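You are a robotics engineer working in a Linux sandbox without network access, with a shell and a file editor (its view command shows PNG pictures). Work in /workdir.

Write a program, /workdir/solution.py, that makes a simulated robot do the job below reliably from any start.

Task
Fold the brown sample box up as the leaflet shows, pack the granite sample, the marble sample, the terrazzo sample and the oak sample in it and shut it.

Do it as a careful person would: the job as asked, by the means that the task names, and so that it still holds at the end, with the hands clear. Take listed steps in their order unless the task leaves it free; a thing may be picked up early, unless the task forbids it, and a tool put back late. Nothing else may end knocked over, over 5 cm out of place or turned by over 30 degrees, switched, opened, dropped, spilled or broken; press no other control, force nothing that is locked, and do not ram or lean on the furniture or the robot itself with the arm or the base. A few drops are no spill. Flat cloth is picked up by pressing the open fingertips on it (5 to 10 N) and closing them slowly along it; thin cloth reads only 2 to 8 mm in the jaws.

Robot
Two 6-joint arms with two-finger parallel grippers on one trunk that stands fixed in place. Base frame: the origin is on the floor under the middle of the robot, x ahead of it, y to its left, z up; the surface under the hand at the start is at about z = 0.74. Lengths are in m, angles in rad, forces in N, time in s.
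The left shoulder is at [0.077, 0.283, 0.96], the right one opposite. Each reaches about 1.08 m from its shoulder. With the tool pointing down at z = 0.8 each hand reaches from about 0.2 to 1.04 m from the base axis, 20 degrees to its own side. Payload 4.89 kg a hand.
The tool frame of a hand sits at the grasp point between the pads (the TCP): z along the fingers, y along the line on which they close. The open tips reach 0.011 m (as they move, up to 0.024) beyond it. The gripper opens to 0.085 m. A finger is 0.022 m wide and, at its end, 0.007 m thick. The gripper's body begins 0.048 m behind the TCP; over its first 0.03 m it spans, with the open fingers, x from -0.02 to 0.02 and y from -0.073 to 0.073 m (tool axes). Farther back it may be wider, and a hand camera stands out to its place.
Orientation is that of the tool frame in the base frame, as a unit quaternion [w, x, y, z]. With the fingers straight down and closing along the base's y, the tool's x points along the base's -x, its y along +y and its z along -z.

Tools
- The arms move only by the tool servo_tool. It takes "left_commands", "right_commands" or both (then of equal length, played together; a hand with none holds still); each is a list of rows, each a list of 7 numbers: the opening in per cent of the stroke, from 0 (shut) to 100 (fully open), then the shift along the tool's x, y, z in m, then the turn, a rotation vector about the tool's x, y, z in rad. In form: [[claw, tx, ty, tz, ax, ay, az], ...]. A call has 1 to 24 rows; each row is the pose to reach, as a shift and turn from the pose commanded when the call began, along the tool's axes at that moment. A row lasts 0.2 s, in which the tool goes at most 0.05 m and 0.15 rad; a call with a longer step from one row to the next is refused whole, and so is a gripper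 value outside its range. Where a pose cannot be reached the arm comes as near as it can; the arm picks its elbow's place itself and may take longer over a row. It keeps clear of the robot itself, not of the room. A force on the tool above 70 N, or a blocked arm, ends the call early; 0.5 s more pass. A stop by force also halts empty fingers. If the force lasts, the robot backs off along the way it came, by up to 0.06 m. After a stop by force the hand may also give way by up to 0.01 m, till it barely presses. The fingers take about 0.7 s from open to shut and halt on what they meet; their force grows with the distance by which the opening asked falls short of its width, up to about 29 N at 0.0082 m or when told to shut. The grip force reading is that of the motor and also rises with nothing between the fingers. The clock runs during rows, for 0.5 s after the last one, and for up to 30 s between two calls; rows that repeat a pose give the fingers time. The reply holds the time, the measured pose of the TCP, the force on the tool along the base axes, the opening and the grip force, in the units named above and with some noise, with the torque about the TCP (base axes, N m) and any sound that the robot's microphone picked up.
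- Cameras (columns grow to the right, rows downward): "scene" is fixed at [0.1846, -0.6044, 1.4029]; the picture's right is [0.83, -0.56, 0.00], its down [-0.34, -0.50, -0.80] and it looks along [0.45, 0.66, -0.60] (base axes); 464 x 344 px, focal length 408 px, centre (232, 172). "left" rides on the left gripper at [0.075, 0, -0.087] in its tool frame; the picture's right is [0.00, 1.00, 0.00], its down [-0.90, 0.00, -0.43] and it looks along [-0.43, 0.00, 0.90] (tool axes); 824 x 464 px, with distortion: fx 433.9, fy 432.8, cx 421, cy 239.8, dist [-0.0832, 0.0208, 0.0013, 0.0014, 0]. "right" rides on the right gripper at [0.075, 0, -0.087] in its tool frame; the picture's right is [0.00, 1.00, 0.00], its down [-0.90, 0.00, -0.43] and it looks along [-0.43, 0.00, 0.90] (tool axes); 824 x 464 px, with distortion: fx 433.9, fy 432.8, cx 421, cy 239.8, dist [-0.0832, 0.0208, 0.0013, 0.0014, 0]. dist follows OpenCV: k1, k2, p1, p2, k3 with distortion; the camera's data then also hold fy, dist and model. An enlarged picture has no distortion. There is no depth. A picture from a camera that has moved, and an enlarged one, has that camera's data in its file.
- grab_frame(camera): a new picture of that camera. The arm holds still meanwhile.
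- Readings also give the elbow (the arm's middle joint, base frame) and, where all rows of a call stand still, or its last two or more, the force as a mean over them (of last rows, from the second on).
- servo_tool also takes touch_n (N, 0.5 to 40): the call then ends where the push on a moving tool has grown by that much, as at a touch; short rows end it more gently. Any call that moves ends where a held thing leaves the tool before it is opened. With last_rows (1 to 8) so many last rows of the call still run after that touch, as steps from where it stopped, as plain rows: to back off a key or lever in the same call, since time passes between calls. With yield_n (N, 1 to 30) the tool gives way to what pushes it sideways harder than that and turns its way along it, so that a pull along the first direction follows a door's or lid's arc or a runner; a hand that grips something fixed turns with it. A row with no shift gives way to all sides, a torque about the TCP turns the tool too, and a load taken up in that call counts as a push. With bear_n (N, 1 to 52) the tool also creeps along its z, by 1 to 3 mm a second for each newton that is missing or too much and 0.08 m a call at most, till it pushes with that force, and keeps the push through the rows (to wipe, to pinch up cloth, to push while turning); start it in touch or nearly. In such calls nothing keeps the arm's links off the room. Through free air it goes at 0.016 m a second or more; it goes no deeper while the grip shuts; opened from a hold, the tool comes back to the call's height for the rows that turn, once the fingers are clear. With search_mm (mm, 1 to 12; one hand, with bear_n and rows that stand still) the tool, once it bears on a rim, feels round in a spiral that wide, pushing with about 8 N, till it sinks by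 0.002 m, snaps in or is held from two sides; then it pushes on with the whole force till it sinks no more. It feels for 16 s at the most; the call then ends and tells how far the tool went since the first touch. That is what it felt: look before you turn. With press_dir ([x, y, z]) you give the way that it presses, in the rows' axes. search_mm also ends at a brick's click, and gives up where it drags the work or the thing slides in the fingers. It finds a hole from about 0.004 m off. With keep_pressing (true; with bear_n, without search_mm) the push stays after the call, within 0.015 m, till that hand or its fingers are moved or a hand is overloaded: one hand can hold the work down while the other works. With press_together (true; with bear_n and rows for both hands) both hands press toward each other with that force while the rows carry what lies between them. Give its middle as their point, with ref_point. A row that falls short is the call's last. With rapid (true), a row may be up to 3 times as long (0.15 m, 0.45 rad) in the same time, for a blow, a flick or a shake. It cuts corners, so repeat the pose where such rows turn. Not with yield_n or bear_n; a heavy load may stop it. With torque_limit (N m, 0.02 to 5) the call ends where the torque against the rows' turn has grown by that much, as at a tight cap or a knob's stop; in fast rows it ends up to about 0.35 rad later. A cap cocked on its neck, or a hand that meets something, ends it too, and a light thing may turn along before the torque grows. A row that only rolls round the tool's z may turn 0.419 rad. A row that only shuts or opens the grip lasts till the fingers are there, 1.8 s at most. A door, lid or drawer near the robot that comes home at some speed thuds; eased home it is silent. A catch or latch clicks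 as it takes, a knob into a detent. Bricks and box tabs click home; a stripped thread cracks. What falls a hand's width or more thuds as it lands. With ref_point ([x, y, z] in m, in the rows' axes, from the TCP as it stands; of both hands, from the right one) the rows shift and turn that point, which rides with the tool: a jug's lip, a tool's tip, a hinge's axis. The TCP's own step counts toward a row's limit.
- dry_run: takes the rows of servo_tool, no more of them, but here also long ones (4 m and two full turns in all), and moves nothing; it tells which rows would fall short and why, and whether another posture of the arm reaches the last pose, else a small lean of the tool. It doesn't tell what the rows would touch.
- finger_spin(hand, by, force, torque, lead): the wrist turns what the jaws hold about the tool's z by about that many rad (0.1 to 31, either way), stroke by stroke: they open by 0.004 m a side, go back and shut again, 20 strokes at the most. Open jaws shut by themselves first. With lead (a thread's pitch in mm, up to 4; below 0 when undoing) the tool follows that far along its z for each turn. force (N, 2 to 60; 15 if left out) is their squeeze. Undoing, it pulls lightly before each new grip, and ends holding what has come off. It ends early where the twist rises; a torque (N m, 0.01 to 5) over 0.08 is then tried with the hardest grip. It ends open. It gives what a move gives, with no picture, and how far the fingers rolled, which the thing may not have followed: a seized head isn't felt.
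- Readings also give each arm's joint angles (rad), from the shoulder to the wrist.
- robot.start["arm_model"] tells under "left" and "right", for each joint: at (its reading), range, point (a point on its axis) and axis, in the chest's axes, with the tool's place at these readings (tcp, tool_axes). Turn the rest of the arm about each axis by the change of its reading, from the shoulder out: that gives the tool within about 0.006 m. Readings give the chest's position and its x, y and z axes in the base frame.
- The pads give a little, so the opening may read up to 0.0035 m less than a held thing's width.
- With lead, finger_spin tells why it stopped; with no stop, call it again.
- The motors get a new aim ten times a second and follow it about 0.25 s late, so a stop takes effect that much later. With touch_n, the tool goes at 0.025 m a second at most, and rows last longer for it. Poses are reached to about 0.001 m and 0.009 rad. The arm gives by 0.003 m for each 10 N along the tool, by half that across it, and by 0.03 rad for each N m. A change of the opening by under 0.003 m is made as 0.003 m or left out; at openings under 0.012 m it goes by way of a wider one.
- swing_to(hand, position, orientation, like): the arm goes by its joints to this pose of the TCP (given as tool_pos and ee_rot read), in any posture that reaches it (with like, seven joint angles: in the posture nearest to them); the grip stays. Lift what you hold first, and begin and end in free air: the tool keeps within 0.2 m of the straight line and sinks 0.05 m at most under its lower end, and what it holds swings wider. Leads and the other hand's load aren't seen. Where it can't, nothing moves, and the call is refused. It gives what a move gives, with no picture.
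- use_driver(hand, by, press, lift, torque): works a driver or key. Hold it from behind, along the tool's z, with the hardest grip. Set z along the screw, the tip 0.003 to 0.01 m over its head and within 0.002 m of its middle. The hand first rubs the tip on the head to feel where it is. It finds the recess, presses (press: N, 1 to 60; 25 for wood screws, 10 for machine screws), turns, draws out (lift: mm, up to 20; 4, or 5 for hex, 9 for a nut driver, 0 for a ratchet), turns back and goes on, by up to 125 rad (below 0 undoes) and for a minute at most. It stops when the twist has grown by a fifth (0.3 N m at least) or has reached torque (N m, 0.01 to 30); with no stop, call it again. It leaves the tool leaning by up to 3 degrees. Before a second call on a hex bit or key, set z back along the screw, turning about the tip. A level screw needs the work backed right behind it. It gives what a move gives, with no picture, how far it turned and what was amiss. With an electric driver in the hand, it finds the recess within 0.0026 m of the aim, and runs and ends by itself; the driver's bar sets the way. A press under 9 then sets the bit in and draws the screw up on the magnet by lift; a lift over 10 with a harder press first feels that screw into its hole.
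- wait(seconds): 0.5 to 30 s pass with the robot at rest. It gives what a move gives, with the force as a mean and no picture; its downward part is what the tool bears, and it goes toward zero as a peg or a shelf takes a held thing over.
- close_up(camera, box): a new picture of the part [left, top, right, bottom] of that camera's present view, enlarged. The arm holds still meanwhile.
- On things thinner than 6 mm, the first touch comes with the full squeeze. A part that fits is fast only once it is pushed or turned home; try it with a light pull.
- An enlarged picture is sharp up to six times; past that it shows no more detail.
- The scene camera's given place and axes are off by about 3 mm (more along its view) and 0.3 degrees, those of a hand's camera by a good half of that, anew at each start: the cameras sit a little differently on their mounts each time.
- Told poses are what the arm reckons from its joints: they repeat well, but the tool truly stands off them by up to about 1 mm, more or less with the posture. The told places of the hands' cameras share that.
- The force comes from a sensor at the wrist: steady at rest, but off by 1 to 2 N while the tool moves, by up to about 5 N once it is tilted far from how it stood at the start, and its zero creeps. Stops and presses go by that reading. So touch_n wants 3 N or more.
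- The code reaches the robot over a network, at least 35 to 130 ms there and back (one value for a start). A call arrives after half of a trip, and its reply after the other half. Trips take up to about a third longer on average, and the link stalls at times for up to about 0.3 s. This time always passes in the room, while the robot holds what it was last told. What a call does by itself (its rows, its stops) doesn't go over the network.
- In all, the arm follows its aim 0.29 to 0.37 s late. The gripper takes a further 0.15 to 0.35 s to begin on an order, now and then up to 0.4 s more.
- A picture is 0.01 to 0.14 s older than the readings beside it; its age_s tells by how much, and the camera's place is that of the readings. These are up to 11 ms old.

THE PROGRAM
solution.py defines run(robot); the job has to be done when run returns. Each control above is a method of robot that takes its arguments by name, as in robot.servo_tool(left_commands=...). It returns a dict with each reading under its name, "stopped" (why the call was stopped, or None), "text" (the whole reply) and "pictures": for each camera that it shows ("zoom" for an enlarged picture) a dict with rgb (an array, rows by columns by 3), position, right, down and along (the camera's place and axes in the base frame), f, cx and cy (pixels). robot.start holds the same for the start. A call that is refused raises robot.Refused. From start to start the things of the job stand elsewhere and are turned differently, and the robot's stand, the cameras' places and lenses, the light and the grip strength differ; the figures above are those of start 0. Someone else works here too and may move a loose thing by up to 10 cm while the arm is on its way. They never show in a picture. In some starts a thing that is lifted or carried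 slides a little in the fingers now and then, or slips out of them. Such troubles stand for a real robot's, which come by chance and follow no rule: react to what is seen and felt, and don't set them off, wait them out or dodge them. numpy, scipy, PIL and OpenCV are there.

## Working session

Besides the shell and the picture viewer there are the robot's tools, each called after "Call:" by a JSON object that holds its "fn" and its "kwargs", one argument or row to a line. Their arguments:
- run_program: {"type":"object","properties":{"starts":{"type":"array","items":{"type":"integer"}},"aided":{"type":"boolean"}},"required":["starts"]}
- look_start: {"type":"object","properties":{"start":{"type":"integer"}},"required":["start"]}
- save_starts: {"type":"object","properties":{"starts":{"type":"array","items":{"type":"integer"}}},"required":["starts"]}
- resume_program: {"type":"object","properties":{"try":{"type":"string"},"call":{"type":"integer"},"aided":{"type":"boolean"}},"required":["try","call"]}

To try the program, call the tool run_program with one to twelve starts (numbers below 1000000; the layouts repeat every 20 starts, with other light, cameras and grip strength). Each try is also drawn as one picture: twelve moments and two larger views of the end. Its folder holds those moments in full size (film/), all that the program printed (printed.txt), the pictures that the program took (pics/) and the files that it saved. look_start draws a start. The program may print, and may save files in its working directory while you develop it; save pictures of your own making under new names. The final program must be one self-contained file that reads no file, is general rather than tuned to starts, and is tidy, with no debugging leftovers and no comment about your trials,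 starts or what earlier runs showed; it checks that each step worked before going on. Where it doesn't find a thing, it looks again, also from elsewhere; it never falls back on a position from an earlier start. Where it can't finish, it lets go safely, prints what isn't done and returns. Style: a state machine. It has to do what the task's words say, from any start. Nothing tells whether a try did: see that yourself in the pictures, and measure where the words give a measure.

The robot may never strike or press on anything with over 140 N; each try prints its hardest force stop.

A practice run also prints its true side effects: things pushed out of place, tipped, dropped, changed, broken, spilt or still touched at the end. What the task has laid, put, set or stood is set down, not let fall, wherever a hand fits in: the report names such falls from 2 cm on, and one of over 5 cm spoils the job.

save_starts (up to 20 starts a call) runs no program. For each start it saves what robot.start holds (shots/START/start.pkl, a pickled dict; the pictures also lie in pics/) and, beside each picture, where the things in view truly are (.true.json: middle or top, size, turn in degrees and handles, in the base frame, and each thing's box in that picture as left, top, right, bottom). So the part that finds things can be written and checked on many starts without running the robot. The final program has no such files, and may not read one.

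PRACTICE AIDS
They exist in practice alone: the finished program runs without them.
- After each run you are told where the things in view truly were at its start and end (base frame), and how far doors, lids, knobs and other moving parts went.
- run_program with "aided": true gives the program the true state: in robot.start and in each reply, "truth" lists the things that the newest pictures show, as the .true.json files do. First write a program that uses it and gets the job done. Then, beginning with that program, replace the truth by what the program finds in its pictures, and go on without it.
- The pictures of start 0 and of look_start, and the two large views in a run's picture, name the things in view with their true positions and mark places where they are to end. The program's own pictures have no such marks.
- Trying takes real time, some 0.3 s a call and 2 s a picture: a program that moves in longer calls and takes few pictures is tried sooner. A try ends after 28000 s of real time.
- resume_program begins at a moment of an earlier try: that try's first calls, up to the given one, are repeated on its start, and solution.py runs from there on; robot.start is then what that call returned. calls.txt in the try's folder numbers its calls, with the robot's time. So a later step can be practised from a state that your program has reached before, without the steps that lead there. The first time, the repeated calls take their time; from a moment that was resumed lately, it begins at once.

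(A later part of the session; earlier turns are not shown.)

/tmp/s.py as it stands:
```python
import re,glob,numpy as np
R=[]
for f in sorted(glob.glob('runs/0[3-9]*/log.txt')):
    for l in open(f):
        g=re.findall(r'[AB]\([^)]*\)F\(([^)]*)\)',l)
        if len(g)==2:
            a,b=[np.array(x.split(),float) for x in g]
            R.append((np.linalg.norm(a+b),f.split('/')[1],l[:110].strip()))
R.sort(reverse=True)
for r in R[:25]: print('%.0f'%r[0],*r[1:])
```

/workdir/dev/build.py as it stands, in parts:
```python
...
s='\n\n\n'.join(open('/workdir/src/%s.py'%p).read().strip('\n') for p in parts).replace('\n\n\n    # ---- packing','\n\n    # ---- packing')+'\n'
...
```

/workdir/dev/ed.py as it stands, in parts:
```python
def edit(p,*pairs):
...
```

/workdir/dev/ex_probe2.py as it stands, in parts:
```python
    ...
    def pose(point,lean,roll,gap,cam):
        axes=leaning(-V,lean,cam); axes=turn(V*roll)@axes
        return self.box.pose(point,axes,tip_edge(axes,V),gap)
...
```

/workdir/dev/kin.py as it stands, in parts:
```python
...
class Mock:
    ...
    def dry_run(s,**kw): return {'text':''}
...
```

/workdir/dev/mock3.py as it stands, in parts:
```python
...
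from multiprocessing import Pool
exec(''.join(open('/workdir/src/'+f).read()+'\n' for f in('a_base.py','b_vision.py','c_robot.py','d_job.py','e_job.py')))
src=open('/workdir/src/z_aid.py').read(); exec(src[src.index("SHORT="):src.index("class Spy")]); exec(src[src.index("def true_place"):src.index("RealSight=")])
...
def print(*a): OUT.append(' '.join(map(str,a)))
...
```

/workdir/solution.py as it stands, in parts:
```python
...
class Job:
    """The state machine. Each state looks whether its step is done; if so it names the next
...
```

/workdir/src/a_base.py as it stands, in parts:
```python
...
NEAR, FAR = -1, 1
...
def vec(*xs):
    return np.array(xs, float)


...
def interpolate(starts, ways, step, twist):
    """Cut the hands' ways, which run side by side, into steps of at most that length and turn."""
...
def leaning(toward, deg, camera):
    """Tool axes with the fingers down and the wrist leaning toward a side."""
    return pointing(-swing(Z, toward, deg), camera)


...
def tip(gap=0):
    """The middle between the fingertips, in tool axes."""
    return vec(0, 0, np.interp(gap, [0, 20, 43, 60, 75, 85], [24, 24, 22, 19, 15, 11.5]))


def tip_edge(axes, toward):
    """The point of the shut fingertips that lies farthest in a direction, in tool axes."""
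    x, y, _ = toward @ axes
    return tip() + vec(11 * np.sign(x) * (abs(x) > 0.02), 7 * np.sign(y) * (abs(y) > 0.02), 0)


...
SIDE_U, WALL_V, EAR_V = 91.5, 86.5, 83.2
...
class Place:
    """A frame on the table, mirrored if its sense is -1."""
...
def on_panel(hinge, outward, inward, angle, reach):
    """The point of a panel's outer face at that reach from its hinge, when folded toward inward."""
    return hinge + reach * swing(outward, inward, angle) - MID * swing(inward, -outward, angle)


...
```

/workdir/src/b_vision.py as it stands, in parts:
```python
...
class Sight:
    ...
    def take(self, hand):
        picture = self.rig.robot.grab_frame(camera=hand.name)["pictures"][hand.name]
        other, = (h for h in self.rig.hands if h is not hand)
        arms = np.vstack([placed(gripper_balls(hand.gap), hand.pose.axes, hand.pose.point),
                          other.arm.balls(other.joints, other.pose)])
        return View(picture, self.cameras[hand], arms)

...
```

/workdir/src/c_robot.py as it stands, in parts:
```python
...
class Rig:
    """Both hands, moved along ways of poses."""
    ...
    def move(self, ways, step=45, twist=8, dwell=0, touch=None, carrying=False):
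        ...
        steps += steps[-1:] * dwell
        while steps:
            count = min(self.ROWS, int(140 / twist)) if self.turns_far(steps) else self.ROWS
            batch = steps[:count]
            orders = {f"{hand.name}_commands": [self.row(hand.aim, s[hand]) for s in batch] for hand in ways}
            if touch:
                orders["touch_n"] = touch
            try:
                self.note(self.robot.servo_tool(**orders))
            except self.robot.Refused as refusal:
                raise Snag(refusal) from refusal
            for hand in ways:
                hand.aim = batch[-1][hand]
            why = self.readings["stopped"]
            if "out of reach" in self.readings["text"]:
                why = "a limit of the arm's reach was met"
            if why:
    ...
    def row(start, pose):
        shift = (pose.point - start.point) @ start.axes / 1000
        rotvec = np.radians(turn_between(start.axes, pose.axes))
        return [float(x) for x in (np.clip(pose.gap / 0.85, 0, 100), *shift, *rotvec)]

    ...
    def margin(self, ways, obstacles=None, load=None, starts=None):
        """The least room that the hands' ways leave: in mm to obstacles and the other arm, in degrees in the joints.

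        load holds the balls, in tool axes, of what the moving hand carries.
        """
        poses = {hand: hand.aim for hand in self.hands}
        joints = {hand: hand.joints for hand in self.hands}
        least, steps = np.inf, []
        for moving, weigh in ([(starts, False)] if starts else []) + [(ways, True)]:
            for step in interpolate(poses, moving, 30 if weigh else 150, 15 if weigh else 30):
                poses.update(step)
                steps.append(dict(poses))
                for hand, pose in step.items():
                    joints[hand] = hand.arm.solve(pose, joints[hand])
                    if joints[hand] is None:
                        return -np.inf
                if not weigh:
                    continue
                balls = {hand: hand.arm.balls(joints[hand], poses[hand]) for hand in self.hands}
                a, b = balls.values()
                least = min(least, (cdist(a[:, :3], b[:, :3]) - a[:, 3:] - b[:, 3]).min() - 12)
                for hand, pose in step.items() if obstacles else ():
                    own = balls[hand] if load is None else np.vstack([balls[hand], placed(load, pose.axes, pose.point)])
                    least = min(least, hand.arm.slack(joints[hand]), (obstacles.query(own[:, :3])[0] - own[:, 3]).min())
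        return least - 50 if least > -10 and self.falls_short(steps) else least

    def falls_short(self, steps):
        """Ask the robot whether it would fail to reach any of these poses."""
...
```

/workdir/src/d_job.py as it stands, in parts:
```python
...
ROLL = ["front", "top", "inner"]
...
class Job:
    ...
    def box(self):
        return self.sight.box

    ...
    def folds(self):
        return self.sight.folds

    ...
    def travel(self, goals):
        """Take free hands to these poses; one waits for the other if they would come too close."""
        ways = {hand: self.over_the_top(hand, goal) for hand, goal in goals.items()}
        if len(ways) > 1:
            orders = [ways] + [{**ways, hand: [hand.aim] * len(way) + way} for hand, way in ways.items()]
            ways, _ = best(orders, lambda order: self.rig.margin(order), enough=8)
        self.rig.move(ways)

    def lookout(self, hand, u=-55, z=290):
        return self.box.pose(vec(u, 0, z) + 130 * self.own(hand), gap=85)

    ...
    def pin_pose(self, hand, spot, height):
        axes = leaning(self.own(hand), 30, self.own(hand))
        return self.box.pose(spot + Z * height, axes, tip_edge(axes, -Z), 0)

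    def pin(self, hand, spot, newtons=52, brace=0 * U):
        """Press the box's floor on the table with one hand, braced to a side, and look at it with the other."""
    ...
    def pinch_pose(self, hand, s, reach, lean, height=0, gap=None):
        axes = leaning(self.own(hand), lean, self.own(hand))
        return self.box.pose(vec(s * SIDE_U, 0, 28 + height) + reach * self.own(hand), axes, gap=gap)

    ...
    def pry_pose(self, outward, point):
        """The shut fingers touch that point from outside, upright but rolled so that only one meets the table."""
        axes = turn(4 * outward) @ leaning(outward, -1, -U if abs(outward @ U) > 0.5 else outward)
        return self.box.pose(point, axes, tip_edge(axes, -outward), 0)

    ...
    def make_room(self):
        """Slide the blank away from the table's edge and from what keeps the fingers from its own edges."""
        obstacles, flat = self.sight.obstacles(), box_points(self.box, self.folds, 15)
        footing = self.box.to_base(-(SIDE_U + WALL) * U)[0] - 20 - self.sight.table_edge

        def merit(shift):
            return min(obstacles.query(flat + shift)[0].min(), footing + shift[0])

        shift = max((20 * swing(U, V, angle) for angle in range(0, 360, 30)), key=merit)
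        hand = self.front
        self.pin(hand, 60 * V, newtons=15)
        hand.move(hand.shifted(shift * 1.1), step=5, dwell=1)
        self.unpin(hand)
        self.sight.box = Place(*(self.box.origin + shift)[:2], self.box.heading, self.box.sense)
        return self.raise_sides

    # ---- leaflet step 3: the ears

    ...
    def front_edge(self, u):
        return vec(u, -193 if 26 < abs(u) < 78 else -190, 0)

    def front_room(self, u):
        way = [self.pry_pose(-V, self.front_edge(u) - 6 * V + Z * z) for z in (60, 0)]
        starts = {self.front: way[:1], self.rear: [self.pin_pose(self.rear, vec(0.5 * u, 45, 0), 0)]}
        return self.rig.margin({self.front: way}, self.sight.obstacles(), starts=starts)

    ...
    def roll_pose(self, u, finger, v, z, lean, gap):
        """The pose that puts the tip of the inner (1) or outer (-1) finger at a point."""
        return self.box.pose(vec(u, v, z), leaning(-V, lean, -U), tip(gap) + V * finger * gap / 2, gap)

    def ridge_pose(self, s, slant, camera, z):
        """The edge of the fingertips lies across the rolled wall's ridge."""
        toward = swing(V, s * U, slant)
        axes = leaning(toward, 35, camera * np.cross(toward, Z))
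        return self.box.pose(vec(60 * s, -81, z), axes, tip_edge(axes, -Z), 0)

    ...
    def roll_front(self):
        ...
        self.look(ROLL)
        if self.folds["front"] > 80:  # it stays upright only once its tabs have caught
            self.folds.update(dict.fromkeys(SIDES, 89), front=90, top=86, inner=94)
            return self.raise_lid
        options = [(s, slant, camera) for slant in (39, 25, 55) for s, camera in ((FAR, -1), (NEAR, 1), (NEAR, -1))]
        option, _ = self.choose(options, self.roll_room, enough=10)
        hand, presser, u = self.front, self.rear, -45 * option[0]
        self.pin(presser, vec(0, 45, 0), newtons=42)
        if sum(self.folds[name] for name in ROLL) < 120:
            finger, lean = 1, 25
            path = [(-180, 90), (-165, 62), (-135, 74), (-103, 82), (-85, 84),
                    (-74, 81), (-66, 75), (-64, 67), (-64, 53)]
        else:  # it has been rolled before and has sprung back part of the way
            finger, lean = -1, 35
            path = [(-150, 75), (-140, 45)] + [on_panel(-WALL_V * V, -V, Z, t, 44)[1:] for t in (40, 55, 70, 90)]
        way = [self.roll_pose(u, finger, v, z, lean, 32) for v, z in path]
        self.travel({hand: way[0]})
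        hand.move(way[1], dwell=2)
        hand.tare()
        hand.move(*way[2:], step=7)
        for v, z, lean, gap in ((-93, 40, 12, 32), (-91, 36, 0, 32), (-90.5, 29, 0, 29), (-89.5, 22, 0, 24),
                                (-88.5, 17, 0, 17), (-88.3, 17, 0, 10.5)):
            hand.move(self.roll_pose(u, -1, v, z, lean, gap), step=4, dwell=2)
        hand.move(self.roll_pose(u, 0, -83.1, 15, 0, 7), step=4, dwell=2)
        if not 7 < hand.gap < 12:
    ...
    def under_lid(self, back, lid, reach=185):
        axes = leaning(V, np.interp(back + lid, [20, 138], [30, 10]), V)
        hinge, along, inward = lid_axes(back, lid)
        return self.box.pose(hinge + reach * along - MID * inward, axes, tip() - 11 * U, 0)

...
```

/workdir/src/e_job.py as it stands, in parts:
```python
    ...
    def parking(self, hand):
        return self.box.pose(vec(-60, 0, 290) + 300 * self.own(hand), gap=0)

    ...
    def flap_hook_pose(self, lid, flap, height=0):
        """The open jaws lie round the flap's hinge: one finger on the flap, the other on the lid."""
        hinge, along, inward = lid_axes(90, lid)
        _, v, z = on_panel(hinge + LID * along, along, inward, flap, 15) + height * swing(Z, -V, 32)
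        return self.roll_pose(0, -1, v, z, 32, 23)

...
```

View /workdir/dev/mont_066s.png

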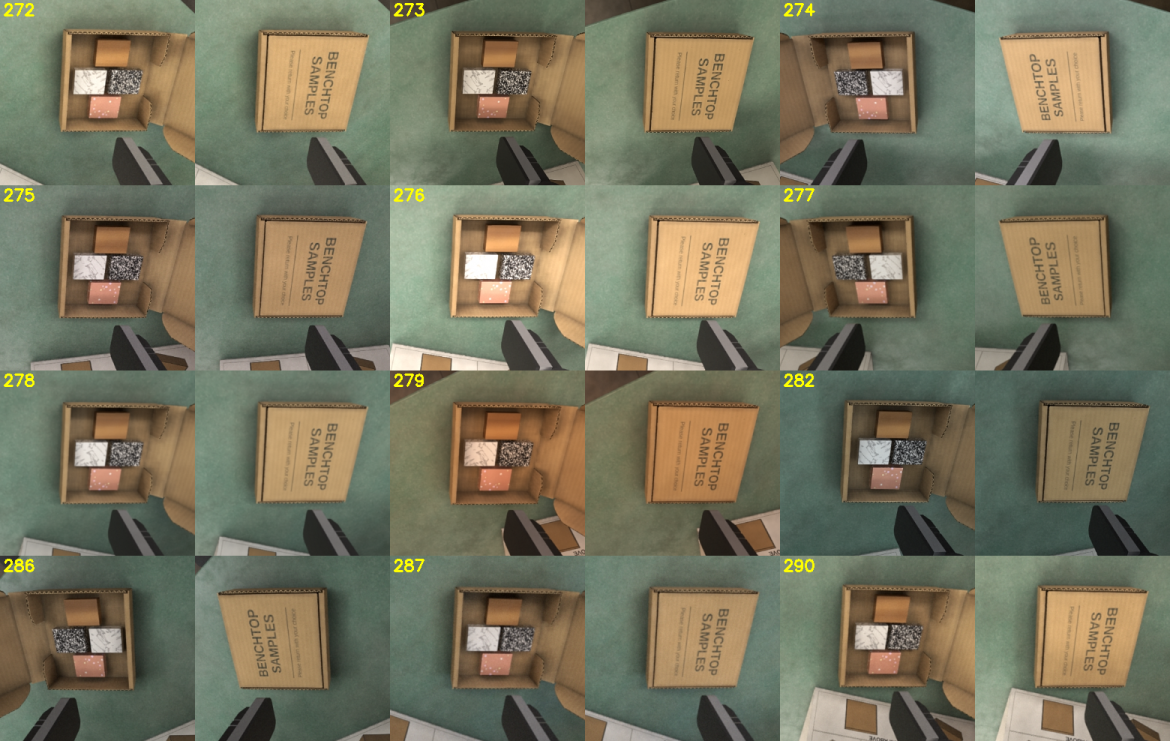

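```bash
cd /workdir; grep -h "roll_front" runs/057_start233/log.txt | cut -c1-150 | head -24; echo; awk '{print $1,$2,$4}' runs/066_start273/calls.txt | sed -n '215,330p' | sed 's/servo_tool/S/;s/grab_frame/G/;s/dry_run/d/;s/wait/w/' | awk '{printf "%s:%d%s ",$1,$2,$3}'; echo; ls runs/066_start273/film
```

```text
208 t410 pin<roll_front B(0 36 8)F(-8 3 34) Rs=79 Ls=77 Rfe=88 Lfe=90 Rbe=88 Lbe=89 F=44 |1 -0
212 t416 travel<roll_front A(-44 -194 82)F(-1 0 -0)g31.6 B(-0 36 8)F(-2 -2 40) Rs=79 Ls=77 Rfe=88 Lfe=90 Rbe=88 Lbe=89 F=44 I=24 |0 -0
213 t417 roll_front A(-44 -179 54)F(-0 0 0)g31.6 B(-0 36 8)F(-2 -2 39) Rs=79 Ls=77 Rfe=88 Lfe=90 Rbe=88 Lbe=89 F=44 I=24 |0 -0
214 t422 roll_front A(-45 -77 49)F(0 3 11)g33.1 B(-0 36 8)F(-2 -2 39) Rs=79 Ls=78 Rfe=89 Lfe=89 Rbe=88 Lbe=89 F=89 T=8 I=83 |0 -0
215 t423 roll_front A(-44 -76 48)F(-1 -0 16)g33.1 B(-0 36 8)F(-1 -2 39) Rs=79 Ls=79 Rfe=91 Lfe=91 Rbe=88 Lbe=89 F=91 T=9 I=92 |0 -0
216 t426 roll_front A(-45 -72 43)F(-2 2 21)g35.6 B(-0 36 8)F(-1 -2 39) Rs=81 Ls=81 Rfe=90 Lfe=90 Rbe=88 Lbe=89 F=90 T=10 I=104 |0 -0
217 t428 roll_front A(-44 -74 38)F(-2 0 27)g33.1 B(0 36 8)F(-1 -2 39) Rs=83 Ls=83 Rfe=90 Lfe=90 Rbe=88 Lbe=89 F=90 T=17 I=111 |0 -0
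218 t431 roll_front A(-44 -76 31)F(-2 -0 26)g27.9 B(0 36 8)F(-0 -2 38) Rs=86 Ls=86 Rfe=91 Lfe=91 Rbe=88 Lbe=89 F=90 T=35 I=114 |0 -0
219 t434 roll_front A(-45 -79 17)F(1 1 -0)g18.5 B(-0 36 9)F(-1 -0 3) Rs=87 Ls=87 Rfe=90 Lfe=90 Rbe=88 Lbe=89 F=90 T=41 I=123 |0 -0 !['stopped in row 4
220 t436 roll_front A(-45 -79 17)F(0 4 -0)g17.9 B(0 36 8)F(-2 -2 42) Rs=87 Ls=87 Rfe=90 Lfe=90 Rbe=88 Lbe=89 F=90 T=41 I=123 |0 -0
221 t438 roll_front A(-45 -82 17)F(1 4 -0)g12.3 B(0 36 8)F(-2 -2 42) Rs=88 Ls=88 Rfe=90 Lfe=90 Rbe=88 Lbe=89 F=90 T=51 I=122 |0 -0
222 t440 roll_front A(-45 -84 16)F(-0 -1 3)g9.2 B(0 36 8)F(-1 -2 42) Rs=88 Ls=88 Rfe=90 Lfe=90 Rbe=88 Lbe=89 F=91 T=58 I=121 |0 -0
224 t442 unpin<roll_front A(-45 -83 16)F(1 -0 3)g9.2 B(0 36 13)F(-0 -0 -0) Rs=88 Ls=88 Rfe=90 Lfe=90 Rbe=88 Lbe=89 F=90 T=60 I=120 |1 0
225 t445 roll_front A(-45 -83 16)F(-0 -0 2)g9.2 B(57 -86 93)F(0 -1 1) Rs=88 Ls=88 Rfe=90 Lfe=90 Rbe=88 Lbe=89 F=90 T=60 I=120 |1 0
226 t447 approach<roll_front A(-45 -83 16)F(0 0 3)g9.2 B(57 -86 65)F(1 -0 1) Rs=88 Ls=88 Rfe=90 Lfe=90 Rbe=88 Lbe=89 F=90 T=60 I=120 |1 0
227 t449 roll_front A(-45 -83 16)F(2 -1 2)g9.2 B(56 -86 56)F(-5 1 23) Rs=88 Ls=88 Rfe=90 Lfe=90 Rbe=88 Lbe=89 F=90 T=61 I=119 |1 0
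228 t450 bear<roll_front A(-45 -83 15)F(3 -1 -0)g9.2 B(57 -86 55)F(-9 1 31) Rs=88 Ls=88 Rfe=90 Lfe=90 Rbe=88 Lbe=89 F=90 T=70 I=110 |1 0 tilt1
229 t451 bear<roll_front A(-45 -83 15)F(4 -1 -1)g9.6 B(57 -86 54)F(-9 3 33) Rs=89 Ls=89 Rfe=90 Lfe=90 Rbe=88 Lbe=89 F=90 T=80 I=100 |1 0 tilt1 !['hear
230 t452 bear<roll_front A(-44 -83 15)F(1 -3 13)g9.6 B(57 -85 54)F(-8 3 32) Rs=89 Ls=89 Rfe=90 Lfe=90 Rbe=88 Lbe=89 F=90 T=83 I=97 |1 0 tilt1
231 t455 roll_front A(-44 -83 14)F(2 -2 12)g9.6 B(57 -85 53)F(-7 3 31) Rs=89 Ls=89 Rfe=90 Lfe=90 Rbe=88 Lbe=89 F=90 T=87 I=94 |2 0 tilt1
232 t457 ease_off<roll_front A(-44 -84 14)F(-1 0 -1)g9.6 B(58 -85 53)F(-6 2 31) Rs=89 Ls=89 Rfe=90 Lfe=90 Rbe=88 Lbe=89 F=90 T=87 I=93 |2 0 tilt1
233 t459 set_gap<roll_front A(-43 -84 14)F(1 0 -0)g50.4 B(58 -86 53)F(-6 2 30) Rs=89 Ls=89 Rfe=90 Lfe=90 Rbe=88 Lbe=89 F=90 T=88 I=93 |2 0 tilt1
234 t460 bear<roll_front A(-44 -84 14)F(1 0 -0)g50.4 B(58 -86 53)F(-9 2 42) Rs=89 Ls=89 Rfe=90 Lfe=90 Rbe=88 Lbe=89 F=90 T=91 I=90 |2 0 tilt1
235 t462 bear<roll_front A(-44 -84 14)F(1 -0 -0)g50.4 B(58 -86 53)F(-10 2 51) Rs=90 Ls=90 Rfe=90 Lfe=90 Rbe=88 Lbe=89 F=90 T=93 I=88 |3 -0 tilt1

215:417S 216:418S 217:418G 218:421S 219:422S 220:423S 221:426S 222:427S 223:429S 224:432S 225:432d 226:436S 227:436G 228:436G 229:438d 230:439d 231:442S 232:445S 233:447S 234:448S 235:449S 236:451S 237:451G 238:453S 239:455S 240:456S 241:459S 242:460S 243:462S 244:465S 245:465d 246:469S 247:469G 248:469G 249:471d 250:472d 251:476S 252:479S 253:481S 254:482S 255:484S 256:484G 257:487S 258:488S 259:493S 260:495S 261:497S 262:498S 263:500S 264:501S 265:504S 266:506S 267:507S 268:508S 269:511S 270:512S 271:514S 272:516S 273:517S 274:518S 275:520w 276:521S 277:523S 278:525S 279:526S 280:532w 281:534S 282:536S 283:538S 284:538d 285:541S 286:541G 287:541G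 288:543d 289:545S 290:545G 291:545G 292:547d 293:547d 294:547d 295:547d 296:551S 297:554S 298:556S 299:558S 300:558G 301:562S 302:564S 303:567S 304:568S 305:570S 306:571S 307:577S 308:578S 309:585w 310:588S 311:589S 312:590S 313:592S 314:594S 315:594d 316:598S 317:599G 318:599G 319:600d 320:602S 321:602G 322:602G 323:605d 324:605d 325:606d 326:606d 327:611S 328:613S 329:615S 330:617S 
00_0s.png
01_45s.png
02_70s.png
03_112s.png
04_160s.png
05_233s.png
06_292s.png
07_411s.png
08_567s.png
09_744s.png
10_826s.png
11_961s.png
```

```bash
cd /workdir; export OMP_NUM_THREADS=1 OPENBLAS_NUM_THREADS=1
awk '{print $1,$2,$4}' runs/066_start273/calls.txt | sed -n '204,216p' | sed 's/servo_tool/S/;s/grab_frame/G/;s/dry_run/d/;s/wait/w/' | awk '{printf "%s:%d%s ",$1,$2,$3}'; cat > dev/ex_r.py <<'E'

EXTRA=4
_choose=Job.choose
def choose(self,options,room_of,enough):
    options=list(options); r=_choose(self,options,room_of,enough); print('CHOSE',r); return r
Job.choose=choose
E
python3 dev/build.py dev resume=roll_front run=066_start273 stop=raise_lid extra=dev/ex_r.py && echo built
```

```text
204:399G 205:399G 206:401d 207:404S 208:404G 209:404G 210:406d 211:406d 212:411S 213:414S 214:416S 215:417S 216:418S built
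```

Call:
{"fn": "resume_program", "kwargs": {
  "try": "066_start273",
  "call": 207,
  "aided": true
}}

```text
start 273: the program ran to its end; ended at 533 s after 82 calls; force stops 0; side effects: none; picture: runs/067_start273/film.png
truly, at the start (base frame, m): brown sample box middle [0.445, -0.104, 0.741], turned -15.0 degrees; granite sample middle [0.381, 0.316, 0.75], turned -129.0 degrees; brown sample box inside top [0.446, -0.103, 0.743], turned -15.0 degrees; marble sample middle [0.67, 0.317, 0.75], turned 123.0 degrees; terrazzo sample middle [0.695, -0.446, 0.75], turned -169.0 degrees; oak sample middle [0.63, -0.218, 0.75], turned 149.0 degrees; brown sample box right lid wing middle [0.606, 0.081, 0.741], turned to 0.0 degrees (shut 90.0, open 0.0); brown sample box lid flap middle [0.529, 0.203, 0.741], turned to 0.0 degrees (shut 90.0, open 0.0); brown sample box right front ear middle [0.528, -0.243, 0.741], turned to -0.0 degrees (shut 90.0, open 0.0); brown sample box lid middle [0.502, 0.105, 0.741], turned to 0.0 degrees (shut 90.0, open 0.0); brown sample box inner wall middle [0.402, -0.265, 0.741], turned to -0.0 degrees (shut 90.0, open 0.0); brown sample box wall top middle [0.409, -0.238, 0.741], turned to -0.0 degrees (shut 90.0, open 0.0); brown sample box front wall middle [0.416, -0.212, 0.741], turned to -0.0 degrees (shut 90.0, open 0.0); brown sample box right back ear middle [0.586, -0.028, 0.741], turned to 0.0 degrees (shut 90.0, open 0.0); brown sample box right side middle [0.557, -0.135, 0.741], turned to 0.0 degrees (shut 90.0, open 0.0); brown sample box left lid wing middle [0.401, 0.136, 0.741], turned to 0.0 degrees (shut 90.0, open 0.0)
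truly, at the end (base frame, m): brown sample box middle [0.443, -0.077, 0.741], turned -17.0 degrees; granite sample middle [0.381, 0.316, 0.75], turned -129.0 degrees; brown sample box inside top [0.444, -0.075, 0.743], turned -17.0 degrees; marble sample middle [0.67, 0.317, 0.75], turned 123.0 degrees; terrazzo sample middle [0.695, -0.446, 0.75], turned -169.0 degrees; oak sample middle [0.63, -0.218, 0.75], turned 149.0 degrees; brown sample box back wall middle [0.476, 0.03, 0.742], turned to 0.0 degrees (shut 90.0, open 0.0); brown sample box left back ear middle [0.4, 0.024, 0.772], turned to 88.9 degrees (shut 90.0, open 0.0); brown sample box right back ear middle [0.535, -0.016, 0.771], turned to 86.5 degrees (shut 90.0, open 0.0); brown sample box inner wall middle [0.403, -0.21, 0.8], turned to 25.2 degrees (shut 90.0, open 0.0); brown sample box left side middle [0.35, -0.048, 0.765], turned to 76.2 degrees (shut 90.0, open 0.0); brown sample box right side middle [0.535, -0.105, 0.766], turned to 78.5 degrees (shut 90.0, open 0.0); brown sample box wall top middle [0.406, -0.198, 0.775], turned to 1.0 degrees (shut 90.0, open 0.0); brown sample box lid middle [0.507, 0.131, 0.742], turned to -0.0 degrees (shut 90.0, open 0.0); brown sample box front wall middle [0.412, -0.178, 0.757], turned to 40.1 degrees (shut 90.0, open 0.0); brown sample box left front ear middle [0.353, -0.137, 0.772], turned to 89.1 degrees (shut 90.0, open 0.0)
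truly, parts that move: brown sample box right lid wing turns from 90 (shut) to 0 (open) degrees: 0 at the start, 0 to 0 on the way, 0 at the end; brown sample box lid flap turns from 90 (shut) to 0 (open) degrees: 0 at the start, 0 to 0 on the way, 0 at the end; brown sample box right front ear turns from 90 (shut) to 0 (open) degrees: -0 at the start, -0.2 to 154 on the way, 89.9 at the end; brown sample box lid turns from 90 (shut) to 0 (open) degrees: 0 at the start, -0.3 to 0 on the way, -0 at the end; brown sample box inner wall turns from 90 (shut) to 0 (open) degrees: -0 at the start, -0 to 56.7 on the way, 25.2 at the end; brown sample box wall top turns from 90 (shut) to 0 (open) degrees: -0 at the start, -0 to 13.8 on the way, 1 at the end; brown sample box front wall turns from 90 (shut) to 0 (open) degrees: -0 at the start, -0.2 to 81.3 on the way, 40.1 at the end; brown sample box right back ear turns from 90 (shut) to 0 (open) degrees: 0 at the start, -0.4 to 147.8 on the way, 86.5 at the end
snags 4 end t 533.1 Rs=78 Ls=76 Lfe=89 Rbe=86 Lbe=89 F=40 I=25
```

```bash
cd /workdir; cp dev/final_v2.py solution.py; grep "CHOSE\|^roll\|!\|dry\|QUIT" runs/067_start273/log.txt | sed 's/Rs=.*|/|/' | cut -c1-380
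```

```text
CHOSE ((1, 39, -1), np.float64(16.956036469061054))
18 t426 roll_front A(-46 -183 63)F(1 0 0)g31.6 B(-1 36 8)F(-1 -1 41) |0 -0 !["right hand out of reach, approached as far as the arm can: row 1 (row 1: the arm would meet the robot's body; short by 0.009 m and 0.0 rad)"]
roll_front: a limit of the arm's reach was met
CHOSE ((1, 25, -1), np.float64(17.556032552694372))
38 t459 roll_front A(-45 -182 60)F(1 1 1)g32.1 B(-0 36 8)F(2 -1 41) |-0 -1 !["right hand out of reach, approached as far as the arm can: row 1 (row 1: the arm would meet the robot's body; short by 0.005 m and 0.0 rad)"]
roll_front: a limit of the arm's reach was met
CHOSE ((1, 55, -1), np.float64(18.153182695837287))
58 t491 roll_front A(-45 -186 67)F(1 0 1)g32.1 B(-1 36 8)F(-1 1 42) |0 0 !["right hand out of reach, approached as far as the arm can: row 1 (row 1: the arm would meet the robot's body; short by 0.013 m and 0.0 rad)"]
roll_front: a limit of the arm's reach was met
CHOSE ((1, 39, -1), np.float64(18.79383145905696))
77 t523 roll_front A(-45 -182 60)F(1 1 1)g32.1 B(-0 36 8)F(-1 -1 40) |1 -0 !["right hand out of reach, approached as far as the arm can: row 1 (row 1: the arm would meet the robot's body; short by 0.005 m and 0.0 rad)"]
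roll_front: a limit of the arm's reach was met
QUIT
```

```bash
cd /workdir; export OMP_NUM_THREADS=1 OPENBLAS_NUM_THREADS=1; python3 - <<'E'
import sys; sys.path.insert(0,'dev'); from ed import edit
edit('d_job.py',
('''        if sum(self.folds[name] for name in ROLL) < 120:
            finger, lean = 1, 25
            path = [(-180, 90), (-165, 62), (-135, 74), (-103, 82), (-85, 84),
                    (-74, 81), (-66, 75), (-64, 67), (-64, 53)]
        else:  # it has been rolled before and has sprung back part of the way
            finger, lean = -1, 35
            path = [(-150, 75), (-140, 45)] + [on_panel(-WALL_V * V, -V, Z, t, 44)[1:] for t in (40, 55, 70, 90)]
        way = [self.roll_pose(u, finger, v, z, lean, 32) for v, z in path]
''','''        start, _ = self.choose((u, -5, 30), lambda at: self.rig.margin({hand: self.roll_way(at, u)[:4]}), enough=0)
        way = self.roll_way(start, u)
'''),
('''    def ridge_pose(self, s, slant, camera, z):
''','''    def roll_way(self, start, u):
        """A finger brings the wall over, drawing along it from start to u; close to the robot it has to start farther out."""
        if sum(self.folds[name] for name in ROLL) < 120:
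            finger, lean = 1, 25
            path = [(-180, 90), (-165, 62), (-135, 74), (-103, 82), (-85, 84),
                    (-74, 81), (-66, 75), (-64, 67), (-64, 53)]
        else:  # it has been rolled before and has sprung back part of the way
            finger, lean = -1, 35
            path = [(-150, 75), (-140, 45)] + [on_panel(-WALL_V * V, -V, Z, t, 44)[1:] for t in (40, 55, 70, 90)]
        along = np.interp(range(len(path)), [2, 4], [start, u])
        return [self.roll_pose(at, finger, v, z, lean, 32) for at, (v, z) in zip(along, path)]

    def ridge_pose(self, s, slant, camera, z):
'''),
('"""A finger brings the wall over, drawing along it from start to u; close to the robot it has to start farther out."""','"""A finger brings the wall over and ends at u; close to the robot it has to start farther out."""'))
E
cat >> dev/ex_r.py <<'E'
def probe(self):
    real=self.box; F,R=self.front,self.rear
    self.travel({F:self.lookout(F),R:self.parking(R)})
    def push(lean,p): return self.box.pose(p,leaning(-V,lean,-V),tip()-11*U,0)
    def under(v,z): a=leaning(-V,55,-U); return self.box.pose(vec(0,v,z),a,tip_edge(a,V),0)
    def T():
        return {F:dict(look=[self.lookout(F)],pin=[self.pin_pose(F,-25*V,-14)],pinchN=[self.pinch_pose(F,NEAR,30,30,gap=44)],ear=[self.box.pose(vec(-120,-115,30),gap=0),self.box.pose(vec(-50,-110,30),gap=0)],
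            pry=[self.pry_pose(-V,vec(0,-196,0))],push=[push(30,vec(0,-198,12)),push(30,vec(0,-175,13))],roll5=[self.roll_pose(a,1,v,z,25,32) for a,v,z in((-5,-165,62),(-5,-135,74),(-25,-103,82),(-45,-85,84),(-45,-64,53))],
            squeeze=[self.roll_pose(-45,-1,-93,40,12,32),self.roll_pose(-45,0,-83,15,0,7)],hook=[self.flap_hook_pose(60,61),self.flap_hook_pose(83,102)],press=[self.pin_pose(F,vec(0,-55,0),50)],reopen=[under(-150,28),under(-91,28)]),
          R:dict(look=[self.lookout(R)],pin=[self.pin_pose(R,25*V,-14)],pinchN=[self.pinch_pose(R,NEAR,30,30,gap=44)],ear=[self.box.pose(vec(-120,115,30),gap=0)],lid=[self.under_lid(0,0,222),self.under_lid(10,0,188),self.under_lid(90,48)],
            behind=[self.box.pose(vec(0,WALL_V,38),leaning(V,15,V),tip()-11*U,0)])}
    for h in (F,R):
        self.sight.box=real
        if h is R: self.travel({F:self.parking(F),R:self.lookout(R)})
        for dx,dy in((0,0),(-12,0),(-25,0),(0,-30),(-12,-30),(25,-30)):
            self.sight.box=Place(real.x+dx,real.y+dy,real.heading,real.sense); bad=[]
            for n,w in T()[h].items():
                st=interpolate({h:h.aim},{h:w},60,25)[-24:]
                t=self.rig.robot.r.dry_run(**{h.name+'_commands':[Rig.row(h.aim,s[h]) for s in st]})['text']
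                if 'fall short' in t: bad.append(n+':'+','.join(re.findall(r'short by ([\d.]+) m',t)[:1]))
            print('PROBE',h.name,round(self.box.x),round(self.box.y),bad)
    self.sight.box=real
_run=Job.run
def _r(self): _run(self); probe(self)
Job.run=_r
E
python3 dev/build.py dev resume=roll_front run=066_start273 stop=raise_lid extra=dev/ex_r.py && echo built
```

```text
built
```

Call:
{"fn": "resume_program", "kwargs": {
  "try": "066_start273",
  "call": 207,
  "aided": true
}}

```text
start 273: the program ran to its end; ended at 532 s after 179 calls; force stops 0; side effects: none; picture: runs/068_start273/film.png
truly, at the start (base frame, m): brown sample box middle [0.445, -0.104, 0.741], turned -15.0 degrees; granite sample middle [0.381, 0.316, 0.75], turned -129.0 degrees; brown sample box inside top [0.446, -0.103, 0.743], turned -15.0 degrees; marble sample middle [0.67, 0.317, 0.75], turned 123.0 degrees; terrazzo sample middle [0.695, -0.446, 0.75], turned -169.0 degrees; oak sample middle [0.63, -0.218, 0.75], turned 149.0 degrees; brown sample box right lid wing middle [0.606, 0.081, 0.741], turned to 0.0 degrees (shut 90.0, open 0.0); brown sample box lid flap middle [0.529, 0.203, 0.741], turned to 0.0 degrees (shut 90.0, open 0.0); brown sample box right front ear middle [0.528, -0.243, 0.741], turned to -0.0 degrees (shut 90.0, open 0.0); brown sample box lid middle [0.502, 0.105, 0.741], turned to 0.0 degrees (shut 90.0, open 0.0); brown sample box inner wall middle [0.402, -0.265, 0.741], turned to -0.0 degrees (shut 90.0, open 0.0); brown sample box wall top middle [0.409, -0.238, 0.741], turned to -0.0 degrees (shut 90.0, open 0.0); brown sample box front wall middle [0.416, -0.212, 0.741], turned to -0.0 degrees (shut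 90.0, open 0.0); brown sample box right back ear middle [0.586, -0.028, 0.741], turned to 0.0 degrees (shut 90.0, open 0.0); brown sample box right side middle [0.557, -0.135, 0.741], turned to 0.0 degrees (shut 90.0, open 0.0); brown sample box left lid wing middle [0.401, 0.136, 0.741], turned to 0.0 degrees (shut 90.0, open 0.0)
truly, at the end (base frame, m): brown sample box middle [0.448, -0.098, 0.742], turned -17.0 degrees; granite sample middle [0.381, 0.316, 0.75], turned -129.0 degrees; brown sample box inside top [0.448, -0.096, 0.743], turned -17.0 degrees; marble sample middle [0.67, 0.317, 0.75], turned 123.0 degrees; terrazzo sample middle [0.695, -0.446, 0.75], turned -169.0 degrees; oak sample middle [0.63, -0.218, 0.75], turned 149.0 degrees; brown sample box left back ear middle [0.411, 0.001, 0.766], turned to 89.1 degrees (shut 90.0, open 0.0); brown sample box right back ear middle [0.534, -0.036, 0.766], turned to 86.7 degrees (shut 90.0, open 0.0); brown sample box back wall middle [0.481, 0.008, 0.742], turned to -0.1 degrees (shut 90.0, open 0.0); brown sample box left side middle [0.36, -0.071, 0.766], turned to 89.7 degrees (shut 90.0, open 0.0); brown sample box lid middle [0.512, 0.11, 0.741], turned to 0.1 degrees (shut 90.0, open 0.0); brown sample box left lid wing middle [0.411, 0.144, 0.742], turned to 0.0 degrees (shut 90.0, open 0.0); brown sample box wall top middle [0.423, -0.178, 0.79], turned to 93.1 degrees (shut 90.0, open 0.0); brown sample box right side middle [0.535, -0.125, 0.766], turned to 89.7 degrees (shut 90.0, open 0.0); brown sample box left front ear middle [0.364, -0.159, 0.766], turned to 89.6 degrees (shut 90.0, open 0.0); brown sample box inner wall middle [0.424, -0.174, 0.766], turned to 86.1 degrees (shut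 90.0, open 0.0)
truly, parts that move: brown sample box right lid wing turns from 90 (shut) to 0 (open) degrees: 0 at the start, 0 to 0 on the way, 0 at the end; brown sample box lid flap turns from 90 (shut) to 0 (open) degrees: 0 at the start, 0 to 0 on the way, 0 at the end; brown sample box right front ear turns from 90 (shut) to 0 (open) degrees: -0 at the start, -0 to 91.3 on the way, 89.6 at the end; brown sample box lid turns from 90 (shut) to 0 (open) degrees: 0 at the start, -0.3 to 0.1 on the way, 0.1 at the end; brown sample box inner wall turns from 90 (shut) to 0 (open) degrees: -0 at the start, -0 to 121.6 on the way, 86.1 at the end; brown sample box wall top turns from 90 (shut) to 0 (open) degrees: -0 at the start, -0 to 94.5 on the way, 93.1 at the end; brown sample box front wall turns from 90 (shut) to 0 (open) degrees: -0 at the start, -0 to 90.7 on the way, 89.4 at the end; brown sample box right back ear turns from 90 (shut) to 0 (open) degrees: 0 at the start, 0 to 86.8 on the way, 86.7 at the end
snags 1 end t 528.6 Rs=90 Ls=90 Lfe=90 Rbe=87 Lbe=89 T=93 I=86
```

```bash
cd /workdir; cp dev/final_v2.py solution.py; grep "CHOSE\|^roll\|!\|dry\|QUIT\|PROBE" runs/068_start273/log.txt | sed 's/Rs=.*|/|/' | cut -c1-300; grep " roll_front A\|travel<roll" runs/068_start273/log.txt | sed 's/Rs=.* F=/F=/' | cut -c1-130 | head -14
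```

```text
CHOSE ((1, 39, -1), np.float64(16.962041833218894))
  dry <lambda> right hand would fall short: row 10 (row 10: the arm would meet the robot's body; short by 0.01 m and 0.0 rad;
CHOSE (-45, np.float64(85.78799412350423))
19 t426 roll_front A(-46 -184 64)F(1 1 0)g31.6 B(-1 37 8)F(2 -2 39) |0 -0 !["right hand out of reach, approached as far as the arm can: row 1 (row 1: the arm would meet the robot's body; short by 0.011 m and 0.0 rad)"]
roll_front: a limit of the arm's reach was met
CHOSE ((1, 25, -1), np.float64(17.624269682590512))
CHOSE (-5, np.float64(132.5820279361669))
53 t485 bear<roll_front A(-44 -83 15)F(1 -0 -0)g9.7 B(58 -87 54)F(-4 2 28) |1 0 !['heard: click, click']
PROBE right 447 -98 []
PROBE right 435 -98 ['push:0.005', 'reopen:0.006']
PROBE right 422 -98 ['push:0.027', 'reopen:0.019']
PROBE right 447 -128 []
PROBE right 435 -128 ['push:0.011', 'reopen:0.055']
PROBE right 472 -128 []
PROBE left 447 -98 []
PROBE left 435 -98 []
PROBE left 422 -98 []
PROBE left 447 -128 []
PROBE left 435 -128 []
PROBE left 472 -128 []
18 t425 travel<roll_front A(-46 -193 83)F(1 1 0)g31.6 B(-1 37 8)F(1 -1 40) F=43 I=26 |0 -0
19 t426 roll_front A(-46 -184 64)F(1 1 0)g31.6 B(-1 37 8)F(2 -2 39) F=43 I=26 |0 -0 !["right hand out of reach, approached as far 
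38 t456 travel<roll_front A(-6 -194 84)F(1 0 1)g32.1 B(-1 36 8)F(-2 0 40) F=41 I=26 |-0 -1
39 t457 roll_front A(-6 -179 55)F(1 0 1)g32.1 B(-1 36 8)F(-2 -0 39) F=41 I=26 |-0 -1
40 t463 roll_front A(-45 -76 50)F(-2 4 13)g33.6 B(-1 36 8)F(-1 0 39) F=90 T=6 I=81 |-0 -1
41 t464 roll_front A(-44 -75 49)F(-2 0 18)g33.2 B(-1 36 8)F(-0 0 39) F=91 T=8 I=90 |-0 -1
42 t466 roll_front A(-44 -72 44)F(-4 1 23)g35.6 B(-0 36 8)F(-0 -0 38) F=90 T=10 I=104 |-0 -1
43 t468 roll_front A(-44 -73 40)F(-6 3 29)g35.1 B(-0 36 8)F(0 -0 38) F=90 T=14 I=109 |-0 -1
44 t470 roll_front A(-44 -75 34)F(-6 -0 34)g29.3 B(-0 36 8)F(1 -1 37) F=91 T=26 I=112 |-0 -1
45 t472 roll_front A(-43 -79 23)F(1 -2 16)g19.2 B(-0 36 8)F(-1 -0 39) F=90 T=45 I=115 |-0 -1
46 t474 roll_front A(-44 -82 19)F(2 -0 5)g12.5 B(-0 36 8)F(-1 0 38) F=90 T=52 I=122 |-0 -1
47 t475 roll_front A(-44 -84 17)F(1 -4 8)g9.7 B(-0 36 8)F(-1 0 38) F=91 T=57 I=122 |-0 -1
50 t480 roll_front A(-44 -83 16)F(-1 -0 6)g9.2 B(58 -87 95)F(-1 -0 1) F=90 T=60 I=119 |1 0
52 t484 roll_front A(-44 -83 16)F(1 -0 4)g9.2 B(58 -86 55)F(-4 1 19) F=90 T=66 I=114 |1 0
```

```bash
cd /workdir; export OMP_NUM_THREADS=1 OPENBLAS_NUM_THREADS=1; python3 - <<'E'
import sys; sys.path.insert(0,'dev'); from ed import edit
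edit('c_robot.py',("return least - 50 if least > -10 and self.falls_short(steps) else least","return min(least, 20) - 50 if least > -10 and self.falls_short(steps) else least"))
edit('d_job.py',
('''    def front_room(self, u):
        way = [self.pry_pose(-V, self.front_edge(u) - 6 * V + Z * z) for z in (60, 0)]
''','''    def prop_pose(self, lean, point):
        return self.box.pose(point, leaning(-V, lean, -V), tip() - 11 * U, 0)

    def front_room(self, u):
        way = [self.pry_pose(-V, self.front_edge(u) - 6 * V + Z * z) for z in (60, 0)]
        way.append(self.prop_pose(30, vec(u, -198, 12)))
'''),
('''        hand = self.front
        self.pin(self.rear, vec(0.5 * u, 45, 0), brace=-8 * V)

        def push(lean, point):
            axes = leaning(-V, lean, -V)
            return self.box.pose(point, axes, tip() - 11 * U, 0)

''','''        hand, push = self.front, self.prop_pose
        self.pin(self.rear, vec(0.5 * u, 45, 0), brace=-8 * V)

'''))
E
timeout 560 python3 dev/mock3.py 2>&1 | tail -21 | cut -c1-170; python3 dev/build.py final; awk 'length>120' solution.py | wc -l; diff dev/final_v2.py solution.py | grep -c '^[<>]'
```

```text
t 639.2000000000115
0 raise_sides ['right', 55] 7
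1 raise_sides ['left', 30] 7; travel<raise_sides 1 11 (4)
2 raise_sides ['left', 70] -0; travel<raise_sides 1 49 (-2)
3 raise_sides ['left', 30] 11; travel<raise_sides 1 11 (4)
4 travel<raise_sides 1 49 (-2); hold_tray [-1, 40] 12
5 travel<raise_sides 1 49 (-2)
6 travel<raise_sides 2 49 (-2); hold_tray [-1, 40] 11
7 raise_sides ['left', 30] 6; travel<raise_sides 1 49 (-2)
8 travel<raise_sides 2 45 (-2); hold_tray [-1, 40] 6; hold_tray [-1, 40] 9
9 travel<raise_sides 1 49 (-2); hold_tray [-1, 40] 9
10 raise_sides ['left', 55] 5; travel<raise_sides 1 49 (-2)
11 travel<raise_sides 1 49 (-2)
12 travel<raise_sides 1 49 (-2); hold_tray [-1, 40] 10
13 raise_sides ['left', 55] 6; tuck_wings [1, 20, 20, 10] 9
14 raise_sides ['right', 30] 16; travel<raise_sides 1 54 (4)
15 travel<raise_sides 1 49 (-2)
16 travel<raise_sides 1 49 (-2)
17 travel<raise_sides 2 49 (-2); hold_tray [-1, 40] 12
18 travel<raise_sides 1 49 (-2)
19 raise_sides ['left', 30] 18; travel<raise_sides 1 11 (4); hold_tray [-1, 30] 12
0
34
```

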